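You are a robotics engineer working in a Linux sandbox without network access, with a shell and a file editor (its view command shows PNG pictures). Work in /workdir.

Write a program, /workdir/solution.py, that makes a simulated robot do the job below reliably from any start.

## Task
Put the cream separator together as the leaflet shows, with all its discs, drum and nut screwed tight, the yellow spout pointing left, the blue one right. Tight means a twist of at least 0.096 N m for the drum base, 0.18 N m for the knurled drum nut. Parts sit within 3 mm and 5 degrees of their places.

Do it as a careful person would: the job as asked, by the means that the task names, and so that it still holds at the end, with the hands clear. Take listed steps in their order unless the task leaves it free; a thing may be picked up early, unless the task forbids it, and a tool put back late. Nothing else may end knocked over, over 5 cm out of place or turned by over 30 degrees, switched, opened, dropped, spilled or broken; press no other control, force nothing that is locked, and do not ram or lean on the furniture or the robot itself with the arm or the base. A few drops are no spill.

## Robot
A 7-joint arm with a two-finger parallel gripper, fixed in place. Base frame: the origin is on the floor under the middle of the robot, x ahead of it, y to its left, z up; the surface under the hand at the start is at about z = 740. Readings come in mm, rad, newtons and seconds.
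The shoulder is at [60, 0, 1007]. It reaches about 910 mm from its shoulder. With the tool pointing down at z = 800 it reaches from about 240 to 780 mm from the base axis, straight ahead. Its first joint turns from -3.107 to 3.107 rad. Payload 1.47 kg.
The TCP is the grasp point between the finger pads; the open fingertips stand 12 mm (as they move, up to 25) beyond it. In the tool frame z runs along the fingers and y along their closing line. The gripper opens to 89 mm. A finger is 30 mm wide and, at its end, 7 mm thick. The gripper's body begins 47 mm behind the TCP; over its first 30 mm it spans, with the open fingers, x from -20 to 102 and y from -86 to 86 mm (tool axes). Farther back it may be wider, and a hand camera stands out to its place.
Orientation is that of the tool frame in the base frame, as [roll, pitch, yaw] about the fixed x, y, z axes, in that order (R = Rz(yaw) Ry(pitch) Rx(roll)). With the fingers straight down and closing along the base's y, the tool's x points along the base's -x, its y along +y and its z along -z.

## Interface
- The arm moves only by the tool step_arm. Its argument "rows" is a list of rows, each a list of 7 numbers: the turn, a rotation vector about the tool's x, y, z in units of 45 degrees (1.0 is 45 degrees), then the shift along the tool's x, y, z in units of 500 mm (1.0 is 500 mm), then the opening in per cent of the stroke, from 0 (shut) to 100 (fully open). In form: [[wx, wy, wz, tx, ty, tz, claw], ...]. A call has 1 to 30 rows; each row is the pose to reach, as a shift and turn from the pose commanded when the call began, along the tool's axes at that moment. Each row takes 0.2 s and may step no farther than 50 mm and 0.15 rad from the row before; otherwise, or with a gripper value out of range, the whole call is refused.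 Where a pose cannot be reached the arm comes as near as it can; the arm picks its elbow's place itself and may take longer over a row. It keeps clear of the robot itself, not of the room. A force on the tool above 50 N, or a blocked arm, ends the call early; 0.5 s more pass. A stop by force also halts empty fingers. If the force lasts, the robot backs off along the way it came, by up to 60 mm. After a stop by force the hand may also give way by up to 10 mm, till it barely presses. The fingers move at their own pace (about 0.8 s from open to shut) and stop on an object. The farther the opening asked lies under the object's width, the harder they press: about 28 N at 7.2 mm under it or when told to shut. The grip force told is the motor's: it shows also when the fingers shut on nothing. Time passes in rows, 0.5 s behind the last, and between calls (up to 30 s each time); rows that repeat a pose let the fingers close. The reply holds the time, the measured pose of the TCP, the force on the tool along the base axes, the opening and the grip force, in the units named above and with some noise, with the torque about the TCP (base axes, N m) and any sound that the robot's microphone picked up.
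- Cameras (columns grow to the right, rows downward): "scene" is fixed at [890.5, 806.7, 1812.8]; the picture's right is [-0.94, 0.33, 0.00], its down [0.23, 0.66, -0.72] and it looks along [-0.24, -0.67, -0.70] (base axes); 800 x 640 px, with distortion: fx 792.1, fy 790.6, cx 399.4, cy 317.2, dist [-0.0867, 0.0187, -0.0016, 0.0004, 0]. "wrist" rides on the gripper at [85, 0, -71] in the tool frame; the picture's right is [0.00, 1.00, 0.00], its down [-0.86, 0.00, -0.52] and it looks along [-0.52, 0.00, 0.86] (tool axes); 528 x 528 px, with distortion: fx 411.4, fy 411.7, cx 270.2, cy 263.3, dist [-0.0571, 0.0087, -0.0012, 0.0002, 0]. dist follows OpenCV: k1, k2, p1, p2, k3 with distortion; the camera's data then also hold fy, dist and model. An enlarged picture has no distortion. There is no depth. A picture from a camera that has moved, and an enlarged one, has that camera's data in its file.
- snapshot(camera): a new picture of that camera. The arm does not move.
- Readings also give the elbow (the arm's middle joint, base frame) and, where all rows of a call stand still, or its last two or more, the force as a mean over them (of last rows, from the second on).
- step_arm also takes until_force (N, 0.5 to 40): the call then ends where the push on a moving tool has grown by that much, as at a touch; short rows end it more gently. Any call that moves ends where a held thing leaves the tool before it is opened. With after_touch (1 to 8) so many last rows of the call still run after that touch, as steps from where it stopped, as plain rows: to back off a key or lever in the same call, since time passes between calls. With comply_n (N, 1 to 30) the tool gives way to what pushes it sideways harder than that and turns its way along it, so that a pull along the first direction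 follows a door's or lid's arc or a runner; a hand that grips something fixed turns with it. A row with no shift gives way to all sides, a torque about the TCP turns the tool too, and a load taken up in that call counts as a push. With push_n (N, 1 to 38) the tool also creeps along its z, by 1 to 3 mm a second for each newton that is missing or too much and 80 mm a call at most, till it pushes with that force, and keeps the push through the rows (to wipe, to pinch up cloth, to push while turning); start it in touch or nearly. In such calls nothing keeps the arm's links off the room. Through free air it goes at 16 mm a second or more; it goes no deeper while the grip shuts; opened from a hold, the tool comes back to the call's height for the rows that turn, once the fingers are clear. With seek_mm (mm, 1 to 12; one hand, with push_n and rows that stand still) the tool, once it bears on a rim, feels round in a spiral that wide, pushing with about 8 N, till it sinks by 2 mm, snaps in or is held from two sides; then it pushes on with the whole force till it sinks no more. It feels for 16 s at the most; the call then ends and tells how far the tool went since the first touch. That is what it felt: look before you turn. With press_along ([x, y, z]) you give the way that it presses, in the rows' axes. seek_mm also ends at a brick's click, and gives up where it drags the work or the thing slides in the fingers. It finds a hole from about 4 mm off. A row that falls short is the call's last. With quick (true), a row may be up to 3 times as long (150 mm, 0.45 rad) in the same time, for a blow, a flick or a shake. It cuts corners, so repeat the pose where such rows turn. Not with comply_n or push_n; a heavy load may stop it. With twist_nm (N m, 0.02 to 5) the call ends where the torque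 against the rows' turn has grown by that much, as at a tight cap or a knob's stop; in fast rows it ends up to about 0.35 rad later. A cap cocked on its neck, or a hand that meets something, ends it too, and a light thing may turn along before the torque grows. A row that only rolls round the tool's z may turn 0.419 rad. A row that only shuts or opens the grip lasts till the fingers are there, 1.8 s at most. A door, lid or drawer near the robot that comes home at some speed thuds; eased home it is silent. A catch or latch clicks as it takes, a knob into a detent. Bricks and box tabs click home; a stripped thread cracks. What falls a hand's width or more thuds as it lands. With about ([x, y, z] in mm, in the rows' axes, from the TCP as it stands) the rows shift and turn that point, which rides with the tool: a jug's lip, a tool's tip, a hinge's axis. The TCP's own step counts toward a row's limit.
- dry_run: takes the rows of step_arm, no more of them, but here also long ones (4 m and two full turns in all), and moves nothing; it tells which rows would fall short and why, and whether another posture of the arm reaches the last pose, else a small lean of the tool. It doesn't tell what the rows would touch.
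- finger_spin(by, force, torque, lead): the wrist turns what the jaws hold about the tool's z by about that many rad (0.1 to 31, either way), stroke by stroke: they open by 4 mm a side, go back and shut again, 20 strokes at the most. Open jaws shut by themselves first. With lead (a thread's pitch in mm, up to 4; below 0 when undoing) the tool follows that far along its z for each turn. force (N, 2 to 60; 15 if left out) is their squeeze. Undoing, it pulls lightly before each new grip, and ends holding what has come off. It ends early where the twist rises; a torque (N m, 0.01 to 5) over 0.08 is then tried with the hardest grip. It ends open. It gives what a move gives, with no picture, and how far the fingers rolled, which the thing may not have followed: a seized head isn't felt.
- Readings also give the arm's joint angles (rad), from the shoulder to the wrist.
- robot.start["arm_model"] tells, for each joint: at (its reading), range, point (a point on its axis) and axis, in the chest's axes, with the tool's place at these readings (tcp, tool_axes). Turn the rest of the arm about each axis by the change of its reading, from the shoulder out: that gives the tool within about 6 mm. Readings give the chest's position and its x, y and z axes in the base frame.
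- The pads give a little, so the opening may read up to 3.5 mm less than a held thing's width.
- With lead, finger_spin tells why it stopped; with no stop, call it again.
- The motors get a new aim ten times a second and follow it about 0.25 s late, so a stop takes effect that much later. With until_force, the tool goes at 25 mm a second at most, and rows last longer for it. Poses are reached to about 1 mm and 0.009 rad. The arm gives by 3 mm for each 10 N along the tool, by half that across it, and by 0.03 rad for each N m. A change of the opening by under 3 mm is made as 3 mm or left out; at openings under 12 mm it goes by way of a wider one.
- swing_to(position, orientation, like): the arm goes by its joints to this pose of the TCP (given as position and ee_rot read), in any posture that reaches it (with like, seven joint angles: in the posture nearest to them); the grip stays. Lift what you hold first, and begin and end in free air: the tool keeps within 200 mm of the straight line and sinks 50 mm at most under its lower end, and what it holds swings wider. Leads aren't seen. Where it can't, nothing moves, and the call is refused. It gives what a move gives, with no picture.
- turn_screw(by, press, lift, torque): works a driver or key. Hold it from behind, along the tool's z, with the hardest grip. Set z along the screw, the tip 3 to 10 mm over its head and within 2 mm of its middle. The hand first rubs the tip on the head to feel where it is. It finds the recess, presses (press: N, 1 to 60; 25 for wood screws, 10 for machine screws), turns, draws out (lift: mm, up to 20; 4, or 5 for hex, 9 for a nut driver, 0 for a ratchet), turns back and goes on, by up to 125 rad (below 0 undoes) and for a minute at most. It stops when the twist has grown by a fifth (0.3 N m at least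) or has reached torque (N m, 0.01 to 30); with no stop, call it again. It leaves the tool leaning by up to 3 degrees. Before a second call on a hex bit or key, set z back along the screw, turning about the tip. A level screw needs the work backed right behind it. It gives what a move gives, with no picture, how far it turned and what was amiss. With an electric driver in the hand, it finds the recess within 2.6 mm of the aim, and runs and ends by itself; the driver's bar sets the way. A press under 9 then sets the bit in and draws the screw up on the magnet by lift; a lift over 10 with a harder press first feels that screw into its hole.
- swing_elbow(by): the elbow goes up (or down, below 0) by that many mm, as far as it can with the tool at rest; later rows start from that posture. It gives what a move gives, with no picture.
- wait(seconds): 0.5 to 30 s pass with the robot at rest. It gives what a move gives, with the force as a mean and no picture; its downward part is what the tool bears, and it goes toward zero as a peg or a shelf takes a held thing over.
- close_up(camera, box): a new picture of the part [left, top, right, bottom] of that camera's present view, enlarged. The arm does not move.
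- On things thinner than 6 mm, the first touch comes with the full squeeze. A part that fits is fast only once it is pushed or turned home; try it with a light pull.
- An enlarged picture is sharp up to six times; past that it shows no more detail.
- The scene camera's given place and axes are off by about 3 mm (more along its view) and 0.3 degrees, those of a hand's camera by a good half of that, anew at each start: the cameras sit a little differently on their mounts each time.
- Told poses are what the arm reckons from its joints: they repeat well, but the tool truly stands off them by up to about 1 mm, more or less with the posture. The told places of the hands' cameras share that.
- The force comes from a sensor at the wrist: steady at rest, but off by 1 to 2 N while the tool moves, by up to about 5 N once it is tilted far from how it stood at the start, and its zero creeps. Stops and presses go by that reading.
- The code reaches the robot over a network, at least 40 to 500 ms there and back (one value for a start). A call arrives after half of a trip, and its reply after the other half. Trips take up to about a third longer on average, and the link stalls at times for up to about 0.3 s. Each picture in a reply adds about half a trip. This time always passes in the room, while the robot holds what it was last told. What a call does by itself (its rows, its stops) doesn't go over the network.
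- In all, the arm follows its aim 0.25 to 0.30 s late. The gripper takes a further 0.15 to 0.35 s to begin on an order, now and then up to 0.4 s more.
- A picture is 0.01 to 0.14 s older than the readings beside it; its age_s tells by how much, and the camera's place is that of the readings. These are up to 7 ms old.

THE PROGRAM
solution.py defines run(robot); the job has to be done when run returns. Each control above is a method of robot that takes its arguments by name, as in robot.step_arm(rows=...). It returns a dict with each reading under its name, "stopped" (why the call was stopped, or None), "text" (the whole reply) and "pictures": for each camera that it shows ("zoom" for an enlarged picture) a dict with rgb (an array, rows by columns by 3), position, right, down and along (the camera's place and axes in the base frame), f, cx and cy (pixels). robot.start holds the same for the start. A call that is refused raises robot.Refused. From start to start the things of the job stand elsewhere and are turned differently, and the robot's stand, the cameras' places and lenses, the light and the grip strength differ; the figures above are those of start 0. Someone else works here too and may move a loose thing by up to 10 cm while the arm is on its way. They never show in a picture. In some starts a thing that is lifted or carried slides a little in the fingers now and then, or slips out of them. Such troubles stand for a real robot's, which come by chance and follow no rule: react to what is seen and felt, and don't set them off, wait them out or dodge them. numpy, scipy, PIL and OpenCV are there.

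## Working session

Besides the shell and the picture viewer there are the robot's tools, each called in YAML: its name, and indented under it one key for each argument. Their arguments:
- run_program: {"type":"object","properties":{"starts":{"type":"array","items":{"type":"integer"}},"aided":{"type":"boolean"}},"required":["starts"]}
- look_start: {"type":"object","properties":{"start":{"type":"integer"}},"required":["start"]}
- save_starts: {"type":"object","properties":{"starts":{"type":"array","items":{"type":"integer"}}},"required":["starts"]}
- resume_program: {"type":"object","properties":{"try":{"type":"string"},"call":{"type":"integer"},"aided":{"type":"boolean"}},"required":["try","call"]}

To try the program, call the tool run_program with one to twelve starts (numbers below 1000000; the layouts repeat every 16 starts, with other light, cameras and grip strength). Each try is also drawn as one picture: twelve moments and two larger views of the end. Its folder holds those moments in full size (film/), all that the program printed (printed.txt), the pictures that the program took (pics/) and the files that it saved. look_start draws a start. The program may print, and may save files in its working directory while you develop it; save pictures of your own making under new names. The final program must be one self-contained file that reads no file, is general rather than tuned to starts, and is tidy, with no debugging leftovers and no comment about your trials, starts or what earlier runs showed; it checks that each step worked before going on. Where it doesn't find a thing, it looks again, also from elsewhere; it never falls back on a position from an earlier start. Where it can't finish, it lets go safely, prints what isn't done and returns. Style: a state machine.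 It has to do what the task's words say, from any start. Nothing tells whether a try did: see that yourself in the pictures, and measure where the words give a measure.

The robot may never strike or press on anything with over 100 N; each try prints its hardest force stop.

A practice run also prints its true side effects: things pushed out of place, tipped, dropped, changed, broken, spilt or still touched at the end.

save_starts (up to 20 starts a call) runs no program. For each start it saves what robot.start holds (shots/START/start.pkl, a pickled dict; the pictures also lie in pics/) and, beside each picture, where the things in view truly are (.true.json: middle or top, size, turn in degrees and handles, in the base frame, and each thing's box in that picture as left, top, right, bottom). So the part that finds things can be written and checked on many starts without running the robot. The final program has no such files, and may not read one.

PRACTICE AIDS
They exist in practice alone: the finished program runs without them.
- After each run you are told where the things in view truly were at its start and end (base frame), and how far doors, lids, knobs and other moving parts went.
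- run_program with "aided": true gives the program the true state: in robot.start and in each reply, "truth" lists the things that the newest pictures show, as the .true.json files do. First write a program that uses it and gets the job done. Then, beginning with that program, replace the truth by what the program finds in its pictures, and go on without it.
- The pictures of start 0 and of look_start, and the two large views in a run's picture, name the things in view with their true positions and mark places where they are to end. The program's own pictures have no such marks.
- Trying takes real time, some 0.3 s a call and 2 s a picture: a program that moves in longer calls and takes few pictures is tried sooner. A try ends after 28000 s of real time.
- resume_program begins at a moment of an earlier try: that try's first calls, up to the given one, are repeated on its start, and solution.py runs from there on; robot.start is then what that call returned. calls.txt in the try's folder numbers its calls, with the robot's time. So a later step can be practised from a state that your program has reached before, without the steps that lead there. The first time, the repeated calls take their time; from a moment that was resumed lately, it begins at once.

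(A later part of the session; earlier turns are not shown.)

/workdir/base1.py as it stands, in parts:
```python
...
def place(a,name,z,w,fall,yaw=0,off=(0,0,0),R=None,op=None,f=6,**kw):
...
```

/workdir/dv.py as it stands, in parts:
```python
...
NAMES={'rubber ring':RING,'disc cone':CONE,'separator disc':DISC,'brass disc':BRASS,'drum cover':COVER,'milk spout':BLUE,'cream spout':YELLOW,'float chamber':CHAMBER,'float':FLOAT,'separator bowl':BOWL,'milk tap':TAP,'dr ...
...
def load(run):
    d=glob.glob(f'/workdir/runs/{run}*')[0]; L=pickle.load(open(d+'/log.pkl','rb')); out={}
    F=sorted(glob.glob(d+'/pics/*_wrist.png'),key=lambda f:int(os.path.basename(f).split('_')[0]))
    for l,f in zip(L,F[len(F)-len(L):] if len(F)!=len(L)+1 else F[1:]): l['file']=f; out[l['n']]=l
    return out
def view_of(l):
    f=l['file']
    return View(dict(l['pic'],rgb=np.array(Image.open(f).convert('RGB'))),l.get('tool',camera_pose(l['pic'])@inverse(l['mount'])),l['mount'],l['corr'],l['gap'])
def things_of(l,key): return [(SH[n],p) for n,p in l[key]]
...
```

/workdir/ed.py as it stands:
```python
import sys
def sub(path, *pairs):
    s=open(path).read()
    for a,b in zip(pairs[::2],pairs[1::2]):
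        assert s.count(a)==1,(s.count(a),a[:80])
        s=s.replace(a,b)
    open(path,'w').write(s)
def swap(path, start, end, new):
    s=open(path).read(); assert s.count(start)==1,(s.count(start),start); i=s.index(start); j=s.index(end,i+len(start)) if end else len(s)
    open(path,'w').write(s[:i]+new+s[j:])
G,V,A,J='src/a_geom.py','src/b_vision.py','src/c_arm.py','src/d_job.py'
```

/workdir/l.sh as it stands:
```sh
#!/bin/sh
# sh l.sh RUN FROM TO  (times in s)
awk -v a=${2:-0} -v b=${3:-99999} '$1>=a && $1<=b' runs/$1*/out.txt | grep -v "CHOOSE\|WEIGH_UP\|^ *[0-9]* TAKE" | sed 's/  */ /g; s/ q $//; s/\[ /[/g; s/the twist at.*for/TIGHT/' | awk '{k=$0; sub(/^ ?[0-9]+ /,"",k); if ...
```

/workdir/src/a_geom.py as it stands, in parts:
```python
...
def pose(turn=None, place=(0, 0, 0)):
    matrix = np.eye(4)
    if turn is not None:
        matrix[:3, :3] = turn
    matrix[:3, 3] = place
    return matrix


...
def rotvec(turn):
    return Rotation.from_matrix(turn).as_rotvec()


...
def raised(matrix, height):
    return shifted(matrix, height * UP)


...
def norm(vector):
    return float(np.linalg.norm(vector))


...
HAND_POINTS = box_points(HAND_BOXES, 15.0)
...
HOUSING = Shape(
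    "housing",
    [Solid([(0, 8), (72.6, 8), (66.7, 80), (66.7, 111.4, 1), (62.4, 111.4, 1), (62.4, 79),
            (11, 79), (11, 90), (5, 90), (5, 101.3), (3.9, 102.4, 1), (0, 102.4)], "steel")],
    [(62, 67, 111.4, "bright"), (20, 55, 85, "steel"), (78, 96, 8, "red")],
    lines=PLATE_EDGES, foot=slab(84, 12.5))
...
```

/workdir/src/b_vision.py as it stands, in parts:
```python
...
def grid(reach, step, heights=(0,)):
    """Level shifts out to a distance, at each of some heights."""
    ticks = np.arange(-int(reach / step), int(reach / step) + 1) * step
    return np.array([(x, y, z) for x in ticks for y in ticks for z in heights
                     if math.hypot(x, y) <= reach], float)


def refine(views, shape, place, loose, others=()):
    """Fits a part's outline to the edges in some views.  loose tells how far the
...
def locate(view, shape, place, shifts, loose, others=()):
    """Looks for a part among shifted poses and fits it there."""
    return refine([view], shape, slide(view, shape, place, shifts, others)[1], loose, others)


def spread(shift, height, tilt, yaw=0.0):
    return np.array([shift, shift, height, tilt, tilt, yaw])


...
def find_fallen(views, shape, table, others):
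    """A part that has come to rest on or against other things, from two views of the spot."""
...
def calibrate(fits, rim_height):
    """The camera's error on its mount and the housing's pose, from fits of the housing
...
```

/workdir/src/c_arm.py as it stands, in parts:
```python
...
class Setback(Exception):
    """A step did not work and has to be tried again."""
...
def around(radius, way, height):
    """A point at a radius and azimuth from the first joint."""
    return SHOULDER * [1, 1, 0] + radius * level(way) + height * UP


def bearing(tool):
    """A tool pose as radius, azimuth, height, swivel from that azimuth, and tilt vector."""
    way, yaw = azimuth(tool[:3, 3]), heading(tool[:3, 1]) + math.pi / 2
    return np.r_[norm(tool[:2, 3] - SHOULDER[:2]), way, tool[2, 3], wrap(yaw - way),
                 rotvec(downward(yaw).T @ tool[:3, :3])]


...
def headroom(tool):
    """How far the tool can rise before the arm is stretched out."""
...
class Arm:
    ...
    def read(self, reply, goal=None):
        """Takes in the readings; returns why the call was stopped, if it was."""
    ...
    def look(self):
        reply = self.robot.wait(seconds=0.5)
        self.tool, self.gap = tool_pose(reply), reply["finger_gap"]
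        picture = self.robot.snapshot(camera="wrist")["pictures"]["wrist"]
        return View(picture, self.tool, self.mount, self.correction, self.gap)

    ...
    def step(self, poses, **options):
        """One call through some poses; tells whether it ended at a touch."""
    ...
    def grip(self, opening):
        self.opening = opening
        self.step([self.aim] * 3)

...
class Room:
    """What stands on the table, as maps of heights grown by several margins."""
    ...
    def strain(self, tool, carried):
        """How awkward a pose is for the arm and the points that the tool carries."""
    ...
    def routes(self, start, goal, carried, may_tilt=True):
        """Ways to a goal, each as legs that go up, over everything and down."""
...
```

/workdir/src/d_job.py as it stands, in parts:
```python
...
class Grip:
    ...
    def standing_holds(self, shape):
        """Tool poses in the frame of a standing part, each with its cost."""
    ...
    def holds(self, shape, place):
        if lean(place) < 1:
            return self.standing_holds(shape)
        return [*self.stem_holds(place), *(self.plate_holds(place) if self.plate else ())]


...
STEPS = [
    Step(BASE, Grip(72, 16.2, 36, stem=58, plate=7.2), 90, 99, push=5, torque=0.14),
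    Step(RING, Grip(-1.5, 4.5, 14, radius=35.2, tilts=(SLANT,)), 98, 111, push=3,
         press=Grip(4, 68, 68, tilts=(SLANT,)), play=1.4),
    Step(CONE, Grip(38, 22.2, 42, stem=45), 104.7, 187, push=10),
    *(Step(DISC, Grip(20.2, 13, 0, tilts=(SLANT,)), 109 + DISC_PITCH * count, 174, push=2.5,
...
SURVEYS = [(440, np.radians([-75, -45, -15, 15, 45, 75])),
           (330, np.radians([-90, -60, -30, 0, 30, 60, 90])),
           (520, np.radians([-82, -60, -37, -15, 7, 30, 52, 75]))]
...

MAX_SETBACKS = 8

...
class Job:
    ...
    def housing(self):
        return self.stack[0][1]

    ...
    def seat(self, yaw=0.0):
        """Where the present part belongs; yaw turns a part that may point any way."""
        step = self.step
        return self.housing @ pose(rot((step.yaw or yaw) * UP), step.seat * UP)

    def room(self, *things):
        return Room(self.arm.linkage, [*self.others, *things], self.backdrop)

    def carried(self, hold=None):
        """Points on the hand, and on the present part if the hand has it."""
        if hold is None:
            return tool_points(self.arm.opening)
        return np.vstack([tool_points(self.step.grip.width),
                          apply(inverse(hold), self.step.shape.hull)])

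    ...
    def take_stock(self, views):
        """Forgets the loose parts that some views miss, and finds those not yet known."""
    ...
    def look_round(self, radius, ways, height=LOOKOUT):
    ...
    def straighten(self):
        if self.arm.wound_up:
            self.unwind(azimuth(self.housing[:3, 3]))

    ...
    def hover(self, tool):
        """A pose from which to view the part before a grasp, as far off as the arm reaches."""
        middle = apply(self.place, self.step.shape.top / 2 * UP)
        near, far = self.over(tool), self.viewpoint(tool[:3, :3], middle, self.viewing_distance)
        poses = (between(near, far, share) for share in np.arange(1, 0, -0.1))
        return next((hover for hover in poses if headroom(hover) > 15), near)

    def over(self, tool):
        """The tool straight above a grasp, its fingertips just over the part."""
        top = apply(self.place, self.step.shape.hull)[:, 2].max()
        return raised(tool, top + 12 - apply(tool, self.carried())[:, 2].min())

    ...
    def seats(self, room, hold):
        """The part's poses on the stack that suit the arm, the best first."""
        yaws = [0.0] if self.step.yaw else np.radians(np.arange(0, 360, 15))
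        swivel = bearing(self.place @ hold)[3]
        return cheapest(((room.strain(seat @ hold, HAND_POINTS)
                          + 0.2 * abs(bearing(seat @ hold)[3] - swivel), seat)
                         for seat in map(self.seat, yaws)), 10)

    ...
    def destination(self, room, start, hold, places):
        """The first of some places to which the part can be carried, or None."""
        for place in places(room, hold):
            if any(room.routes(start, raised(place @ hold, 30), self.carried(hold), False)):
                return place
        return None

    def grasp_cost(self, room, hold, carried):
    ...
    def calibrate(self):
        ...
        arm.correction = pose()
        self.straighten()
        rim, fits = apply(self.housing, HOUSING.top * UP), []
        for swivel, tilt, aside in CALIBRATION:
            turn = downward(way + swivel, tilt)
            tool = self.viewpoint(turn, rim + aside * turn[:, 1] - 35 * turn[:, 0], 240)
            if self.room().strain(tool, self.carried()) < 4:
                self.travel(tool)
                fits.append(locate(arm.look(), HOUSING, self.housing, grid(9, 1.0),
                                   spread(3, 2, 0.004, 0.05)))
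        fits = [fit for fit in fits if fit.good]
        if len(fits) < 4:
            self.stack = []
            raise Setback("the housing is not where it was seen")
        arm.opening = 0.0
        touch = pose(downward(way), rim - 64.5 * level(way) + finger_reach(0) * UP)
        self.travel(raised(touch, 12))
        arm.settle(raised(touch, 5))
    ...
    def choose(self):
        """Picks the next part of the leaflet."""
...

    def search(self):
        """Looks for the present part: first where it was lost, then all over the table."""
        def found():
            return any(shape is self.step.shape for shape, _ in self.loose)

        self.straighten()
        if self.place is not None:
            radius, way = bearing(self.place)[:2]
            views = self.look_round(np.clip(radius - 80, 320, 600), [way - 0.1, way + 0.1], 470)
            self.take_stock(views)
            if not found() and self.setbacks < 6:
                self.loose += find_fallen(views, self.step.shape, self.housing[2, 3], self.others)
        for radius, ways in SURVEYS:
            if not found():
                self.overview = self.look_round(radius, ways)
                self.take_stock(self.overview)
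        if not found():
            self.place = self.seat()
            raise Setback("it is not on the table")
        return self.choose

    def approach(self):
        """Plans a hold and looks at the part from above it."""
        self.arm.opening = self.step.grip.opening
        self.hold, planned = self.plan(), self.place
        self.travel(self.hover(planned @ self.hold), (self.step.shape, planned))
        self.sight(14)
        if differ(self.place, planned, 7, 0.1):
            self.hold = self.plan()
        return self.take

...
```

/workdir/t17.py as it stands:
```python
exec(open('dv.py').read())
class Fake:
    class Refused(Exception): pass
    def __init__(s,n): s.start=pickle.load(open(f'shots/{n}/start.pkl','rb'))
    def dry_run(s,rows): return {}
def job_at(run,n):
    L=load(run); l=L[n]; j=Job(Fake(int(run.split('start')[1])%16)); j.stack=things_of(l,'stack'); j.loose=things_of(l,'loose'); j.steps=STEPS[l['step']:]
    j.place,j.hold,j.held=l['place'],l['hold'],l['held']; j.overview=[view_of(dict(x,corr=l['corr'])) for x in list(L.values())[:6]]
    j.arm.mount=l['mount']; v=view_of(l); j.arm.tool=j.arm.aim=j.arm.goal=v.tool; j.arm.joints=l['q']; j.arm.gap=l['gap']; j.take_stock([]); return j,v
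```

View /workdir/v/a.png

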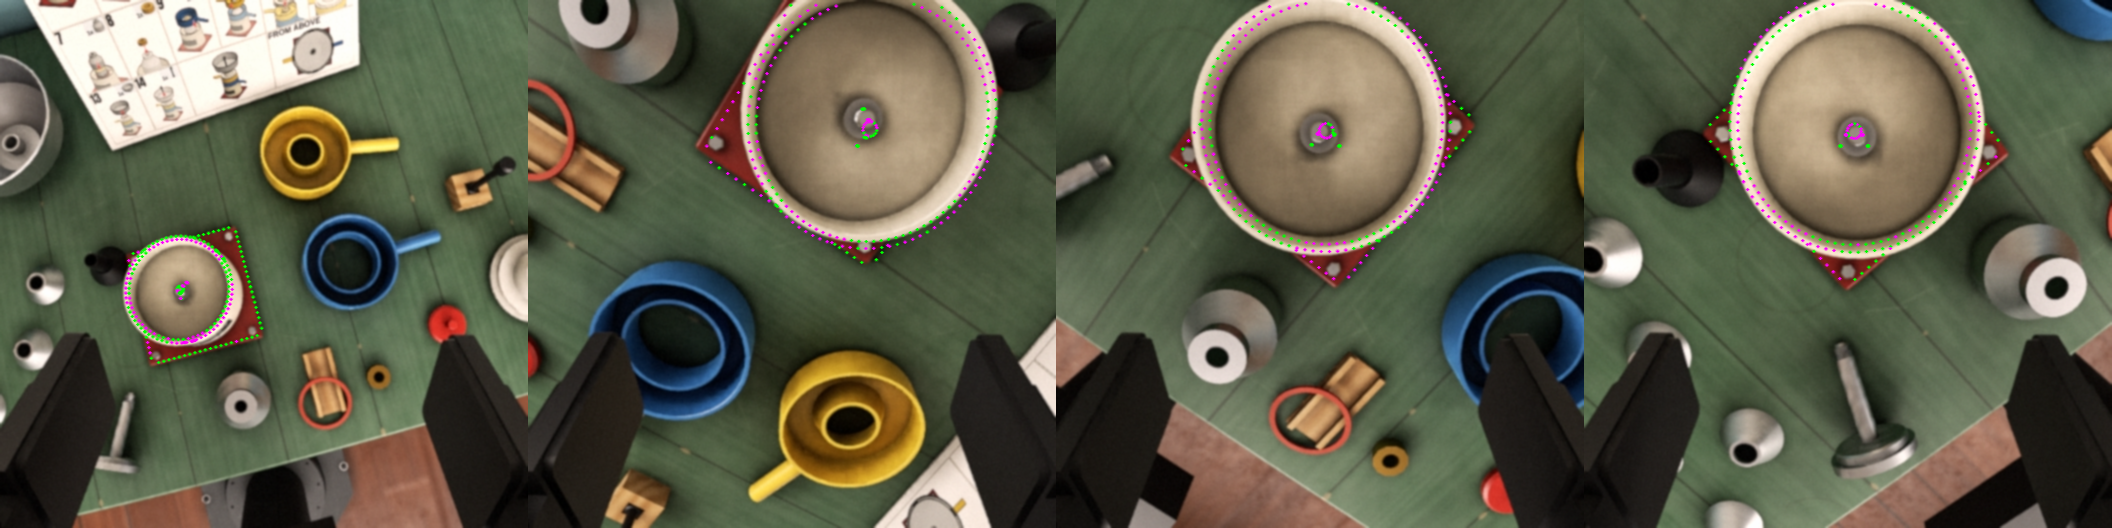

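```bash
cd /workdir; cat > t43.py <<'E'
exec(open('/workdir/dv.py').read())
import re
for run in sorted(os.listdir('runs')):
    if run[:3] not in ('025','028','030'): continue
    L=load(run); C=[x for x in L.values() if x['state']=='calibrate'][:7]; H=things_of(C[0],'stack')[0][1]
    h=float(re.search(r'calib rim ([\d.]+)',open(f'runs/{run}/out.txt').read()).group(1))
    vs=[view_of(dict(x,corr=pose())) for x in C]
    fits=[locate(v,HOUSING,H,grid(9,1.0,np.arange(-7.5,8,1.5)),spread(3,2,.004,.05)) for v in vs]
    s1=min(f.support for f in fits); c,p=calibrate([f for f in fits if f.good],h)
    for v in vs: v.camera=v.told@c
    fits=[refine([v],HOUSING,p,spread(.5,.5,.001,.005)) for v in vs]; c2,p2=calibrate([f for f in fits if f.good],h)
    print(run[-2:],'min s %.2f %.2f'%(s1,min(f.support for f in fits)),c[:3,3].round(1),(rotvec(c[:3,:3])*1000).round(1),'second pass',(c2[:3,3]-c[:3,3]).round(1),(rotvec(c2[:3,:3]@c[:3,:3].T)*1000).round(1),p2[:2,3].round(1),flush=True)
E
python3 t43.py
```

```text
16 min s 0.87 0.84 [-0.9 -1.3 -0.3] [ 0.2 -0.5  0.1] second pass [0.3 0.1 0. ] [ 0.5 -0.6 -1.8] [ 416.1 -288.3]
17 min s 0.81 0.81 [0.4 1.8 2.8] [ 1.6 -0.3  2.5] second pass [ 0.1 -0.1 -0. ] [-0.4 -0.1 -1.5] [ 597.7 -109.2]
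20 min s 0.77 0.77 [2.  0.6 0.6] [ 0.1  1.2 -1.7] second pass [-0.   0.1  0. ] [0.6 0.1 0. ] [546.8  90. ]
21 min s 0.78 0.79 [0.1 1.2 3.9] [ 1.4 -1.2  3.8] second pass [ 0.2 -0.1 -0. ] [-0.3 -0.7 -0.8] [498.2  -9.9]
24 min s 0.82 0.80 [-1.2 -0.   1.5] [-2.4 -1.1  0.7] second pass [ 0.1 -0.1 -0.1] [-0.6 -0.2 -0.1] [548.3  90.1]
28 min s 0.88 0.87 [ 0.5 -1.   1.2] [-0.3  3.2 -0.9] second pass [-0.1 -0.1 -0.1] [-0.4  0.3  0.1] [498.  -10.5]
29 min s 0.82 0.82 [-1.4 -1.3 -1.4] [ 3.6  0.3 -1.5] second pass [-0.  0. -0.] [ 0.2  0.1 -0.3] [497.9 -10.4]
30 min s 0.77 0.74 [-1.5  2.   0.5] [ 3.4  0.1 -3.4] second pass [ 0.   0.1 -0. ] [ 0.2 -0.4  0.6] [548.1 -61.1]
31 min s 0.87 0.86 [-1.5 -0.1 -4.9] [-1.5 -3.2  1.7] second pass [ 0.1 -0.1 -0. ] [-0.5 -0.2 -0.9] [498.4 -10.7]
32 min s 0.82 0.80 [-0.1  1.4  0.7] [-1.   0.3  1.9] second pass [-0. -0. -0.] [-0.2  0.3 -0.3] [ 415.9 -288.2]
33 min s 0.82 0.80 [-1.8 -1.2  1.5] [-2.4  0.8  2.4] second pass [-0.  -0.1 -0.1] [-0.5 -0.   0.3] [ 598.2 -110. ]
34 min s 0.78 0.78 [-0.9  0.   1.2] [-3.1  0.2  2.8] second pass [-0.  -0.1 -0. ] [-0.5  0.1 -0.1] [598.4  39.7]
35 min s 0.85 0.83 [-1.1  1.4  3.5] [ 4.7  4.1 -2.4] second pass [-0.1  0.1 -0. ] [ 0.2  0.3 -0.1] [548.2  40.1]
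36 min s 0.78 0.78 [ 1.9 -0.9  2.6] [0.7 1.  1.6] second pass [-0.  0.  0.] [ 0.2  0.3 -0.2] [548.1  90. ]
38 min s 0.75 0.75 [0.4 0.7 1.9] [ 1.4  0.4 -1.3] second pass [ 0.  0. -0.] [ 0.  -0.2  0.1] [498.  -10.5]
39 min s 0.80 0.80 [0.2 1.5 2.2] [-1.3 -0.9 -0.9] second pass [ 0.  -0.1 -0. ] [-0.4 -0.  -0.3] [547.9  39.8]
46 min s 0.78 0.77 [-0.4 -2.3  0.5] [ 2.7  1.9 -2.7] second pass [-0.   0.1  0. ] [0.6 0.1 0.1] [547.9 -60. ]
40 min s 0.86 0.84 [-0.1  0.6  4. ] [1.8 1.6 1.1] second pass [-0.  0.  0.] [0.  0.  0.2] [548.1  91.2]
41 min s 0.79 0.77 [0.6 0.6 4.6] [ 1.4 -1.  -3. ] second pass [ 0.  0. -0.] [ 0.1 -0.  -0.2] [548.1 -10.2]
42 min s 0.81 0.80 [2.  0.7 5.4] [3.2 0.9 1.7] second pass [-0.1  0.  -0. ] [0.  0.2 0.2] [498.  -60.4]
43 min s 0.83 0.82 [-0.9  1.5  4.6] [1.6 1.9 1.9] second pass [-0.2  0.   0. ] [0.  0.5 0.6] [547.8  40.2]
44 min s 0.86 0.85 [-0.3  1.1 -1.5] [0.9 1.5 0.7] second pass [-0.  -0.1 -0. ] [-0.3  0.1 -0. ] [498.3 -10.1]
45 min s 0.83 0.83 [1.3 3.2 3.9] [ 3.1 -0.1  0.8] second pass [-0.   0.1 -0. ] [0.2 0.1 0.1] [498.3 -10.5]
```

```bash
cd /workdir; sh l.sh 030_start41 760 1000 130 | head -34; cat t19.py
```

```text
 763 fit #392 housing s0.81 v0.83 d[0.4 -0.9 -104.5] lean 0.0 rot 0.0 
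 763 stack shift [0.4 -0.9 0.2]
 763 fit #392 cone s0.50 v0.95 d[0.6 -0.5 0.2] lean 0.4 rot 0.4 true [108.1 310.4 -117.8] tilt 108
 763 fit #392 cone s0.65 v0.96 d[1.4 -8. 8.8] lean 0.7 rot 0.7 true [107. 317.7 -126.4] tilt 108
 763 SEARCH disc cone #392
 775 stock 16 of 17
 775 APPROACH disc cone #400
 775 plan r 546 swivel -0.78 tilt -0.42
 812 fit #405 cone s0.36 v1.00 d[-0.9 0.2 -0.4] lean 136.8 rot 1.7 true [117.7 531.8 -28. ] tilt 108
 812 fit #405 cone s0.32 v1.00 d[13.6 0.2 -0.6] lean 135.7 rot 0.0 true [103.5 532.5 -28.2] tilt 108
 812 !! Setback it is no longer where it was seen
 812 RECOVER disc cone #405 q [-0.3 0.6 -0.5 1.5 0.6 1.5 0.3]
 815 grip (42,) 42.6
 817 SEARCH disc cone #407
 828 stock 16 of 17
 828 APPROACH disc cone #415
 828 plan r 551 swivel 0.36 tilt -0.60
 866 fit #420 cone s0.14 v1.00 d[0.1 -0.3 0.2] lean 133.7 rot 0.8 true [124.6 539.6 -91.8] tilt 108
 866 fit #420 cone s0.23 v0.98 d[-7.7 11.1 -0.3] lean 135.2 rot 0.9 true [133.1 528.4 -90.8] tilt 108
 866 !! Setback it is no longer where it was seen
 866 RECOVER disc cone #420 q [-0.1 1. -0.5 0.8 0.1 2. -0.4]
 868 grip (42,) 41.4
 870 SEARCH disc cone #422
 881 stock 16 of 17
 881 APPROACH disc cone #430
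 881 plan r 549 swivel -0.39 tilt -0.60
 920 fit #435 cone s0.20 v1.00 d[-0.7 -0.1 0.1] lean 132.8 rot 1.3 true [125.5 536.2 -88.6] tilt 108
 920 fit #435 cone s0.21 v1.00 d[12.1 -4. -0.2] lean 133.4 rot 0.3 true [113.2 540.2 -88. ] tilt 108
 920 !! Setback it is no longer where it was seen
 920 RECOVER disc cone #435 q [-0.4 0.9 -0.5 0.8 0.6 2.1 0.1]
 922 grip (42,) 42.2
 924 SEARCH disc cone #437
 935 stock 16 of 17
# python3 t19.py RUN N : why does the plan fail
exec(open('t17.py').read())
run=sys.argv[1]; L=load(run); n=min(L,key=lambda k:abs(k-int(sys.argv[2]))); j,v=job_at(run,n)
if not any(s is j.step.shape for s,_ in j.loose): j.loose.append((j.step.shape,j.place))
j.arm.joints=np.ones(7); j.choose(); j.arm.opening=j.step.grip.opening
shape,grip=j.step.shape,j.step.grip; room,full=j.room(),j.room((shape,j.place)); carried=j.carried()
print([(s.name,p[:2,3].round()) for s,p in j.others if apart(p,j.place)<220], j.place[:3,3], j.place[:3,2])
for cost,hold in grip.holds(shape,j.place):
    tool=j.place@hold; c=j.grasp_cost(room,hold,carried); q,ok=j.arm.linkage.solve(tool); links=j.arm.linkage.links(q)
    P=apply(tool,carried); bad=P[room.maps[1][room.cells(P)]>P[:,2]]
    o=[np.round(bearing(tool)[[0,3,4,5]],1),round(cost+c,1),ok,'q5 %.1f'%q[5],'links %.0f hand %.0f'%(room.lift(links,1),room.lift(P,1)),apply(inverse(tool),bad[:1]).round()]
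    if c<99:
        hover,over=j.hover(tool),j.over(tool)
        o+=[any(full.routes(j.arm.aim,hover,carried)),any(full.routes(hover,over,carried))]
        S=list(j.rests(room,hold)); o+=[len(S),sum(any(room.routes(raised(tool,30),raised(s@hold,30),j.carried(hold),False)) for s in S)]
    if c<99 or os.environ.get('ALL'): print(*o)
v=max(j.overview,key=lambda v:-norm(v.project(j.place[:3,3])-264)); cv2.imwrite('v/a.png',draw(v,[(shape,j.place)]+j.others,(),1.5))
```

```bash
cd /workdir; cat > t44.py <<'E'
exec(open('/workdir/dv.py').read())
for run in sorted(os.listdir('runs')):
    if run[:3] not in ('023','024','025','028','030'): continue
    L=load(run); last={}; 
    for n,l in L.items():
        cur={}
        for x in l['truth'] or []:
            cur.setdefault(x['name'],[]).append(np.array(x['centre']))
        for nm,cs in cur.items():
            if nm not in NAMES: continue
            for c in cs:
                old=last.setdefault(nm,[])
                if all(norm(c-o)>15 for o,_ in old):
                    if old and n>60 and c[2]<800 and not l['held'] and l['state']=='approach':
                        o=min(old,key=lambda o:norm(o[0]-c))[0]
                        print(run[:3],run[9:],nm,'#',n,l['state'],STEPS[l['step']].shape.name,o[:2],'->',c[:2],'r %.0f -> %.0f'%(norm(o[:2]-[60,0]),norm(c[:2]-[60,0])))
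                    old.append((c,n))
E
python3 t44.py
```

```text
(no output)
```

```bash
cd /workdir; cat > t44.py <<'E'
exec(open('/workdir/dv.py').read())
import re
for run in sorted(os.listdir('runs')):
    if run[:3] not in ('023','024','025','028'): continue
    L=load(run); T=open(f'runs/{run}/out.txt').read().split('\n')
    for i,t in enumerate(T):
        if 'no longer' in t:
            n=int(re.search(r'#(\d+)',T[i+1]).group(1)); a=L[n]; b=next(L[m] for m in L if m>n and L[m]['state']=='approach')
            p,q=a['place'][:2,3],b['place'][:2,3]
            print(run[:3],run[9:],STEPS[a['step']].shape.name,a['state'],p.round(),'->',q.round(),'d %.0f r %.0f -> %.0f'%(norm(p-q),norm(p-[60,0]),norm(q-[60,0])))
E
python3 t44.py
```

```text
023 4 drum base take [355. 248.] -> [358. 164.] d 83 r 385 -> 340
023 4 blue spout take [527. -54.] -> [528. -54.] d 1 r 470 -> 471
024 10 bowl approach [665.  74.] -> [660. 147.] d 74 r 610 -> 618
024 6 steel disc take [467. 464.] -> [428. 517.] d 65 r 618 -> 635
024 7 drum nut take [ 383. -212.] -> [ 337. -256.] d 64 r 387 -> 377
024 9 steel disc take [623. 209.] -> [533. 247.] d 98 r 601 -> 534
025 17 steel disc take [533. 268.] -> [396. 265.] d 137 r 543 -> 428
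025 24 steel disc take [581. 338.] -> [453. 323.] d 128 r 621 -> 509
025 28 yellow spout take [ 670. -241.] -> [ 669. -323.] d 82 r 656 -> 690
025 31 float approach [ 257. -303.] -> [ 280. -387.] d 87 r 362 -> 445
028 33 disc cone take [411. -51.] -> [435.  33.] d 87 r 354 -> 376
028 36 rubber ring take [398. -85.] -> [429. -93.] d 32 r 349 -> 380
028 39 drum base take [367. 177.] -> [426. 206.] d 66 r 354 -> 420
028 46 steel disc approach [351. 123.] -> [454. 308.] d 212 r 316 -> 500
```

```bash
cd /workdir; cat > t45.py <<'E'
exec(open('t17.py').read())
j,v=job_at('028_start35',max(load('028_start35'))); room=Room(j.arm.linkage,[])
seen=set()
for st in STEPS:
    if st.shape.name in seen: continue
    seen.add(st.shape.name); out=[]
    for tilts in (st.grip.tilts,(1.0,),(1.15,)):
        g=copy.copy(st.grip); g.tilts=tilts; H=[h for _,h in g.standing_holds(st.shape)]
        best=0
        for r in range(700,980,10):
            p=pose(None,around(r,0,740))
            if any(room.strain(p@h,HAND_POINTS)<99 for h in H): best=r
        out.append(best)
    print(st.shape.name,out)
R={}
for n in range(16):
    import json
    for f in glob.glob(f'shots/{n}/pics/*.true.json'):
        d=json.load(open(f)); d=d if isinstance(d,list) else d.get('things',d)
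        for t in d:
            c=t.get('centre') or t.get('middle'); R.setdefault(t['name'],set()).add(round(norm(np.array(c[:2])-[60,0]),-1))
for k,v in R.items(): print(k,sorted(v)[-5:])
E
python3 t45.py
```

```text
drum base [860, 870, 880]
rubber ring [870, 890, 0]
disc cone [860, 870, 880]
steel disc [860, 870, 880]
brass disc [860, 870, 880]
drum cover [870, 870, 880]
drum nut [860, 870, 0]
blue spout [880, 910, 910]
yellow spout [880, 910, 910]
float chamber [860, 870, 870]
float [860, 870, 870]
bowl [910, 930, 940]
milk tap [870, 870, 880]
rubber ring [350.0, 360.0, 370.0, 380.0, 500.0]
disc cone [460.0, 470.0, 480.0, 510.0, 570.0]
separator disc [700.0, 710.0, 760.0, 780.0, 800.0]
brass disc [670.0, 680.0, 710.0, 750.0, 770.0]
drum cover [370.0, 420.0, 460.0, 620.0, 630.0]
milk spout [530.0, 540.0, 550.0, 590.0, 630.0]
cream spout [680.0, 690.0, 700.0, 740.0, 790.0]
float chamber [600.0, 610.0, 640.0, 670.0, 710.0]
float [490.0, 510.0, 520.0, 680.0, 790.0]
separator bowl [770.0, 780.0, 800.0, 810.0, 840.0]
```

```bash
cd /workdir; sh l.sh 030_start40 900 1040 160 | grep -v fit | head -24; cat > t46.py <<'E'
exec(open('t17.py').read())
run=sys.argv[1]; L=load(run); n=min(L,key=lambda k:abs(k-int(sys.argv[2]))); j,v=job_at(run,n)
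if not any(s is j.step.shape for s,_ in j.loose): j.loose.append((j.step.shape,j.place))
j.arm.joints=np.array([0,0,0,1,0,1,0]); j.straighten=lambda:0; j.choose(); j.arm.opening=j.step.grip.opening
shape,grip=j.step.shape,j.step.grip; room,full=j.room(),j.room((shape,j.place)); carried=j.carried()
print(j.place[:3,3], j.place[:3,2], j.backdrop[:3,3])
O=sorted([(c+j.grasp_cost(room,h,carried),i,h) for i,(c,h) in enumerate(grip.holds(shape,j.place))])
for c,_,hold in O[:8]:
    tool=j.place@hold; hover,over=j.hover(tool),j.over(tool)
    print(round(c,1),bearing(tool)[[0,3,5]].round(2),headroom(tool),any(full.routes(j.arm.aim,hover,carried)),any(full.routes(hover,over,carried)),j.destination(room,raised(tool,30),hold,j.seats) is not None, len(j.seats(room,hold)))
E
python3 t46.py 030_start40 616
```

```text
 901 grip (0,) 0.0
 903 CHECK steel disc #520
 910 stack shift [0.2 -0.2 0.5]
 910 APPROACH brass disc #524
 910 plan r 787 swivel -0.64 tilt 0.50
 926 lower free z -0.0 F [-0.7 -0.2 -0.1]
 929 grip (0.0,) 28.5
 936 RECOVER brass disc #543 q [0.8 0.5 -0.3 1.5 -0.2 0.8 0.9]
 939 !! Setback it is not in the fingers
 939 RECOVER brass disc #546 q [0.8 0.5 -0.3 1.5 -0.2 0.8 0.9]
 941 grip (48,) 47.5
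 943 SEARCH brass disc #548
 952 stock 9 of 9
 952 APPROACH brass disc #556
 952 !! Setback the hand finds no room to take it
 952 RECOVER brass disc #556 q [0.7 -0.1 -0.3 2.1 -0.1 0.5 0.1]
 955 grip (48,) 47.5
 957 SEARCH brass disc #558
 966 stock 9 of 9
 966 APPROACH brass disc #566
 966 !! Setback the hand finds no room to take it
 966 RECOVER brass disc #566 q [0.7 -0.1 -0.2 2.1 -0.1 0.5 0.1]
 969 grip (48,) 47.9
 971 SEARCH brass disc #568
[784.37 433.75 741.02] [ 0. -0.  1.] [839.47  90.18 740.83]
inf [844.29  -0.54  -0.  ] -300.0 False False False 10
inf [842.82  -0.54   0.25] -300.0 False False False 10
inf [840.94  -0.54   0.5 ] -300.0 True False False 10
inf [837.85  -0.54   0.79] 165.0 True True True 10
inf [844.29  -0.28  -0.  ] -300.0 False False False 10
inf [842.64  -0.28   0.25] -300.0 False False False 10
inf [840.53  -0.28   0.5 ] -300.0 True False False 10
inf [837.07  -0.28   0.79] 255.0 True True True 10
```

```bash
cd /workdir; python3 - <<'E'
from ed import *
sub(J,'''                fits.append(locate(arm.look(), HOUSING, self.housing, grid(9, 1.0),
                                   spread(3, 2, 0.004, 0.05)))''','''                fits.append(locate(arm.look(), HOUSING, self.housing,
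                                   grid(9, 1.0, np.arange(-9, 10, 1.5)), spread(3, 2, 0.004, 0.05)))''',
'MAX_SETBACKS = 8','MAX_SETBACKS = 14')
swap(J,'    def search(self):','    def approach(self):','''    def search(self):
        """Looks for the present part where it was lost and all over the table.  Things
        that it may have fallen on are searched early and late in turn."""
        def missing():
            return all(shape is not self.step.shape for shape, _ in self.loose)

        self.straighten()
        near = []
        if self.place is not None:
            radius, way = bearing(self.place)[:2]
            near = self.look_round(np.clip(radius - 80, 320, 600), [way - 0.1, way + 0.1], 470)
            self.take_stock(near)
        for count, (radius, ways) in enumerate(SURVEYS):
            if missing() and near and count == self.setbacks % 2:
                self.loose += find_fallen(near, self.step.shape, self.housing[2, 3], self.others)
            if missing():
                self.overview = self.look_round(radius, ways)
                self.take_stock(self.overview)
        if missing():
            self.place = self.seat()
            raise Setback("it is not on the table")
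        return self.choose

''')
E
awk 'length>100' src/*.py
for r in 030_start45 028_start32 028_start36 028_start38 030_start42; do echo $r; grep -B16 -A12 "PRESS steel" runs/$r/out.txt | grep -v "housing\|stack shift\|fit.*s0.*v0\.[0-5]" | sed 's/  */ /g; s/\[ /[/g' | cut -c1-110 | head -$([ $r = 030_start45 ] && echo 60 || echo 0); done
```

```text
030_start45
 553 lower free z 182.7 F [-0.1 0.2 -0.1]
 557 lower TOUCH z 170.5 F [-0.3 0. 0.4]
 558 grip (0,) 0.0
 560 CHECK steel disc #324 q 
 566 fit #328 disc s0.45 v0.82 d[-0.2 -0.3 -3.8] lean 0.0 rot 0.0 true [2.9 0.7 41.9] tilt 25
 572 fit #332 disc s0.49 v0.77 d[-0. -0.5 -4.7] lean 0.0 rot 0.0 true [2.8 0.9 42.8] tilt 25
 577 fit #336 disc s0.45 v0.81 d[0.5 -0.2 -3.6] lean 0.0 rot 0.0 true [2.2 0.7 41.7] tilt 25
 577 PRESS steel disc #336 q 
 587 lower TOUCH z 148.4 F [-0.1 0.2 -0.7]
 599 lower free z 124.2 F [-0.5 0. -0.3]
 602 lower free z 112.0 F [0. 0. -0.2]
 604 CHECK steel disc #351 q 
--
 681 lower free z 182.1 F [-0.3 0.3 -0.1]
 685 lower free z 162.2 F [0. 0.2 -0.1]
 686 grip (0,) 0.0
 688 CHECK steel disc #413 q 
 694 fit #417 disc s0.84 v0.82 d[-0.2 -0.2 -3.8] lean 0.0 rot 0.0 true [0. 0.7 -0.4] tilt 0
 699 fit #421 disc s0.84 v0.84 d[0.3 -0.2 -3.7] lean 0.1 rot 0.1 true [-0.6 0.7 -0.5] tilt 0
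 708 fit #426 disc s0.81 v0.84 d[-0.3 0.3 -3.6] lean 0.1 rot 0.1 true [0.1 0.2 -0.6] tilt 0
 708 PRESS steel disc #426 q 
 720 lower free z 122.0 F [-0.3 0.2 -0.5]
 722 lower free z 111.0 F [-0.4 0.3 -0.3]
 735 lower free z 122.7 F [0. 0.3 0. ]
 737 lower free z 110.0 F [0.1 0.3 -0.3]
 739 CHECK steel disc #442 q 
 744 fit #446 disc s0.83 v0.83 d[-0.2 -0.4 -4. ] lean 0.0 rot 0.0 true [0. 0.9 -0.2] tilt 0
 750 fit #450 disc s0.83 v0.84 d[0.5 -0.3 -3.8] lean 0.1 rot 0.1 true [-0.7 0.8 -0.4] tilt 0
 758 fit #455 disc s0.79 v0.83 d[-0.1 0.1 -3.7] lean 0.1 rot 0.1 true [-0.1 0.3 -0.5] tilt 0
 758 PRESS steel disc #455 q 
 770 lower free z 122.4 F [0.1 0.3 0. ]
 773 lower free z 110.5 F [0. 0.5 -0.1]
 785 lower free z 122.2 F [-0.2 0.3 0.1]
 787 lower free z 110.2 F [-0.4 0.3 -0.3]
 789 CHECK steel disc #471 q 
028_start32
028_start36
028_start38
030_start42
```

```bash
cd /workdir; sh l.sh 030_start45 600 900 140 | grep -v "housing\|stack shift" | head -80
```

```text
 602 lower free z 112.0 F [0. 0. -0.2]
 604 CHECK steel disc #351
 609 fit #355 disc s0.91 v0.82 d[-0.4 -0.6 -0.4] lean 0.1 rot 0.1 true [0.2 0. 0.5] tilt 0
 609 APPROACH steel disc #355
 609 plan r 424 swivel -1.12 tilt 0.79
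 615 fit #360 disc s0.77 v1.00 d[-1.9 1.5 0.4] lean 0.1 rot 0.1 true [-0.1 0.7 0.2] tilt 0
 620 fit #364 disc s0.64 v0.26 d[0.4 -0.7 -0.1] lean 0.1 rot 0.0 true [-0.6 1.4 0.3] tilt 0
 622 lower free z 0.4 F [-0.4 0.5 -0.5]
 624 fit #368 disc s0.48 v0.30 d[0.2 -0.5 -0.2] lean 0.1 rot 0.0 true [-0.3 1.1 0.4] tilt 0
 626 grip (13,) 12.6
 628 fit #372 disc s0.68 v0.24 d[0.1 -0.1 -0.1] lean 0.2 rot 0.2 true [-0.3 0.6 0.5] tilt 0
 628 fit #372 disc s0.68 v0.24 d[0.1 -0.1 -0.2] lean 0.3 rot 0.3 true [-0.3 0.5 0.6] tilt 0
 628 PUT_ON steel disc #372
 635 fit #376 disc s0.80 v0.24 d[-0.2 -0.1 -0.1] lean 1.4 rot 1.3 true [0.4 1.3 0.6] tilt 0
 638 lower free z 182.2 F [-0.2 0. -0.6]
 642 lower TOUCH z 169.7 F [-0.2 0.4 0.4]
 643 grip (0,) 0.0
 645 CHECK steel disc #382
 651 fit #386 disc s0.82 v0.82 d[-0.3 -0.2 0.1] lean 0.0 rot 0.0 true [0.1 0.6 -0.2] tilt 0
 651 APPROACH steel disc #386
 651 plan r 611 swivel -1.01 tilt 0.79
 658 fit #391 disc s0.80 v1.00 d[-0.7 0.3 0.3] lean 0.1 rot 0.1 true [-0.3 0.5 -0. ] tilt 0
 662 fit #395 disc s0.47 v0.26 d[0.1 -0.7 0.3] lean 0.1 rot 0.0 true [-0.4 1.2 -0.3] tilt 0
 665 lower free z 0.6 F [-0.2 0. -0.6]
 666 fit #399 disc s0.55 v0.30 d[-0. -0.9 -0.1] lean 0.1 rot 0.0 true [-0.3 1.3 0.1] tilt 0
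 668 grip (13,) 12.6
 671 fit #403 disc s0.19 v0.21 d[0. 1.2 0. ] lean 0.9 rot 1.0 true [-1.5 -1. -29.5] tilt 0
 671 fit #403 disc s0.59 v0.19 d[-4.9 0.5 -9.7] lean 8.2 rot 8.3 true [2. 0.2 -19.6] tilt 0
 671 PUT_ON steel disc #403
 678 fit #407 disc s0.62 v0.18 d[-1. -0.3 -1.5] lean 1.2 rot 0.9 true [1.2 0.7 -87.3] tilt 0
 678 fit #407 disc s0.72 v0.19 d[-0.4 -1.7 -7.7] lean 1.1 rot 1.2 true [0.8 1.6 -81.1] tilt 0
 681 lower free z 182.1 F [-0.3 0.3 -0.1]
 685 lower free z 162.2 F [0. 0.2 -0.1]
 686 grip (0,) 0.0
 688 CHECK steel disc #413
 694 fit #417 disc s0.84 v0.82 d[-0.2 -0.2 -3.8] lean 0.0 rot 0.0 true [0. 0.7 -0.4] tilt 0
 699 fit #421 disc s0.84 v0.84 d[0.3 -0.2 -3.7] lean 0.1 rot 0.1 true [-0.6 0.7 -0.5] tilt 0
 708 fit #426 disc s0.81 v0.84 d[-0.3 0.3 -3.6] lean 0.1 rot 0.1 true [0.1 0.2 -0.6] tilt 0
 708 PRESS steel disc #426
 720 lower free z 122.0 F [-0.3 0.2 -0.5]
 722 lower free z 111.0 F [-0.4 0.3 -0.3]
 735 lower free z 122.7 F [0. 0.3 0. ]
 737 lower free z 110.0 F [0.1 0.3 -0.3]
 739 CHECK steel disc #442
 744 fit #446 disc s0.83 v0.83 d[-0.2 -0.4 -4. ] lean 0.0 rot 0.0 true [0. 0.9 -0.2] tilt 0
 750 fit #450 disc s0.83 v0.84 d[0.5 -0.3 -3.8] lean 0.1 rot 0.1 true [-0.7 0.8 -0.4] tilt 0
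 758 fit #455 disc s0.79 v0.83 d[-0.1 0.1 -3.7] lean 0.1 rot 0.1 true [-0.1 0.3 -0.5] tilt 0
 758 PRESS steel disc #455
 770 lower free z 122.4 F [0.1 0.3 0. ]
 773 lower free z 110.5 F [0. 0.5 -0.1]
 785 lower free z 122.2 F [-0.2 0.3 0.1]
 787 lower free z 110.2 F [-0.4 0.3 -0.3]
 789 CHECK steel disc #471
 794 fit #475 disc s0.83 v0.84 d[-0.1 0. -4. ] lean 0.0 rot 0.0 true [-0.1 0.4 -0.2] tilt 0
 800 fit #479 disc s0.84 v0.83 d[0.4 -0.4 -3.7] lean 0.1 rot 0.1 true [-0.6 0.9 -0.5] tilt 0
 808 fit #484 disc s0.78 v0.83 d[-0.4 -0.2 -3.5] lean 0.1 rot 0.1 true [0.2 0.7 -0.7] tilt 0
 808 SEARCH steel disc #484
 819 stock 14 of 14
 819 APPROACH steel disc #492
 819 plan r 610 swivel 1.02 tilt 0.78
 826 fit #497 disc s0.33 v1.00 d[-1.2 1.1 -0.5] lean 0.1 rot 0.0 true [-0.1 0.6 1.2] tilt 0
 826 fit #497 disc s0.86 v1.00 d[-1.6 2. -0.3] lean 0.0 rot 0.1 true [0.3 -0.3 1. ] tilt 0
 831 fit #501 disc s0.81 v0.26 d[0.2 0.6 -0.4] lean 0.0 rot 0.0 true [0.1 -0.9 1.4] tilt 0
 834 lower free z -0.7 F [-0.4 0.3 0.1]
 835 fit #505 disc s0.73 v0.31 d[0. 0.4 -0.5] lean 0.0 rot 0.0 true [0.3 -0.6 1.5] tilt 0
 837 grip (13,) 12.6
 840 fit #509 disc s0.67 v0.22 d[0.3 0.3 0.1] lean 0.3 rot 0.2 true [-0.4 -0.6 1.1] tilt 0
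 840 fit #509 disc s0.65 v0.24 d[0.3 0.3 0.1] lean 0.3 rot 0.3 true [-0.4 -0.6 1.1] tilt 0
 840 PUT_ON steel disc #509
 847 fit #513 disc s0.87 v0.21 d[-0. 0.1 -0.2] lean 0.8 rot 0.7 true [-1.1 -0. 0.5] tilt 0
 850 lower free z 182.8 F [-0.2 0.3 -0.4]
 854 lower TOUCH z 169.3 F [-0.4 0.2 0. ]
 856 grip (0,) 0.0
 857 CHECK steel disc #519
 863 swing [-0.021, -0.557, -0.002, 2.026, -0.005, 0.991, 0.0]
 868 fit #526 disc s0.87 v0.82 d[0.1 -0.5 0.2] lean 0.0 rot 0.0 true [-0.4 1. 0.7] tilt 0
 868 APPROACH steel disc #526
 868 plan r 609 swivel 1.11 tilt 0.78
 876 fit #531 disc s0.81 v1.00 d[1.2 2.3 -0.4] lean 0.2 rot 0.0 true [-0.7 0.3 0.6] tilt 0
 876 fit #531 disc s0.83 v1.00 d[1.3 2.3 -0.3] lean 0.2 rot 0.1 true [-0.7 0.3 0.5] tilt 0
```

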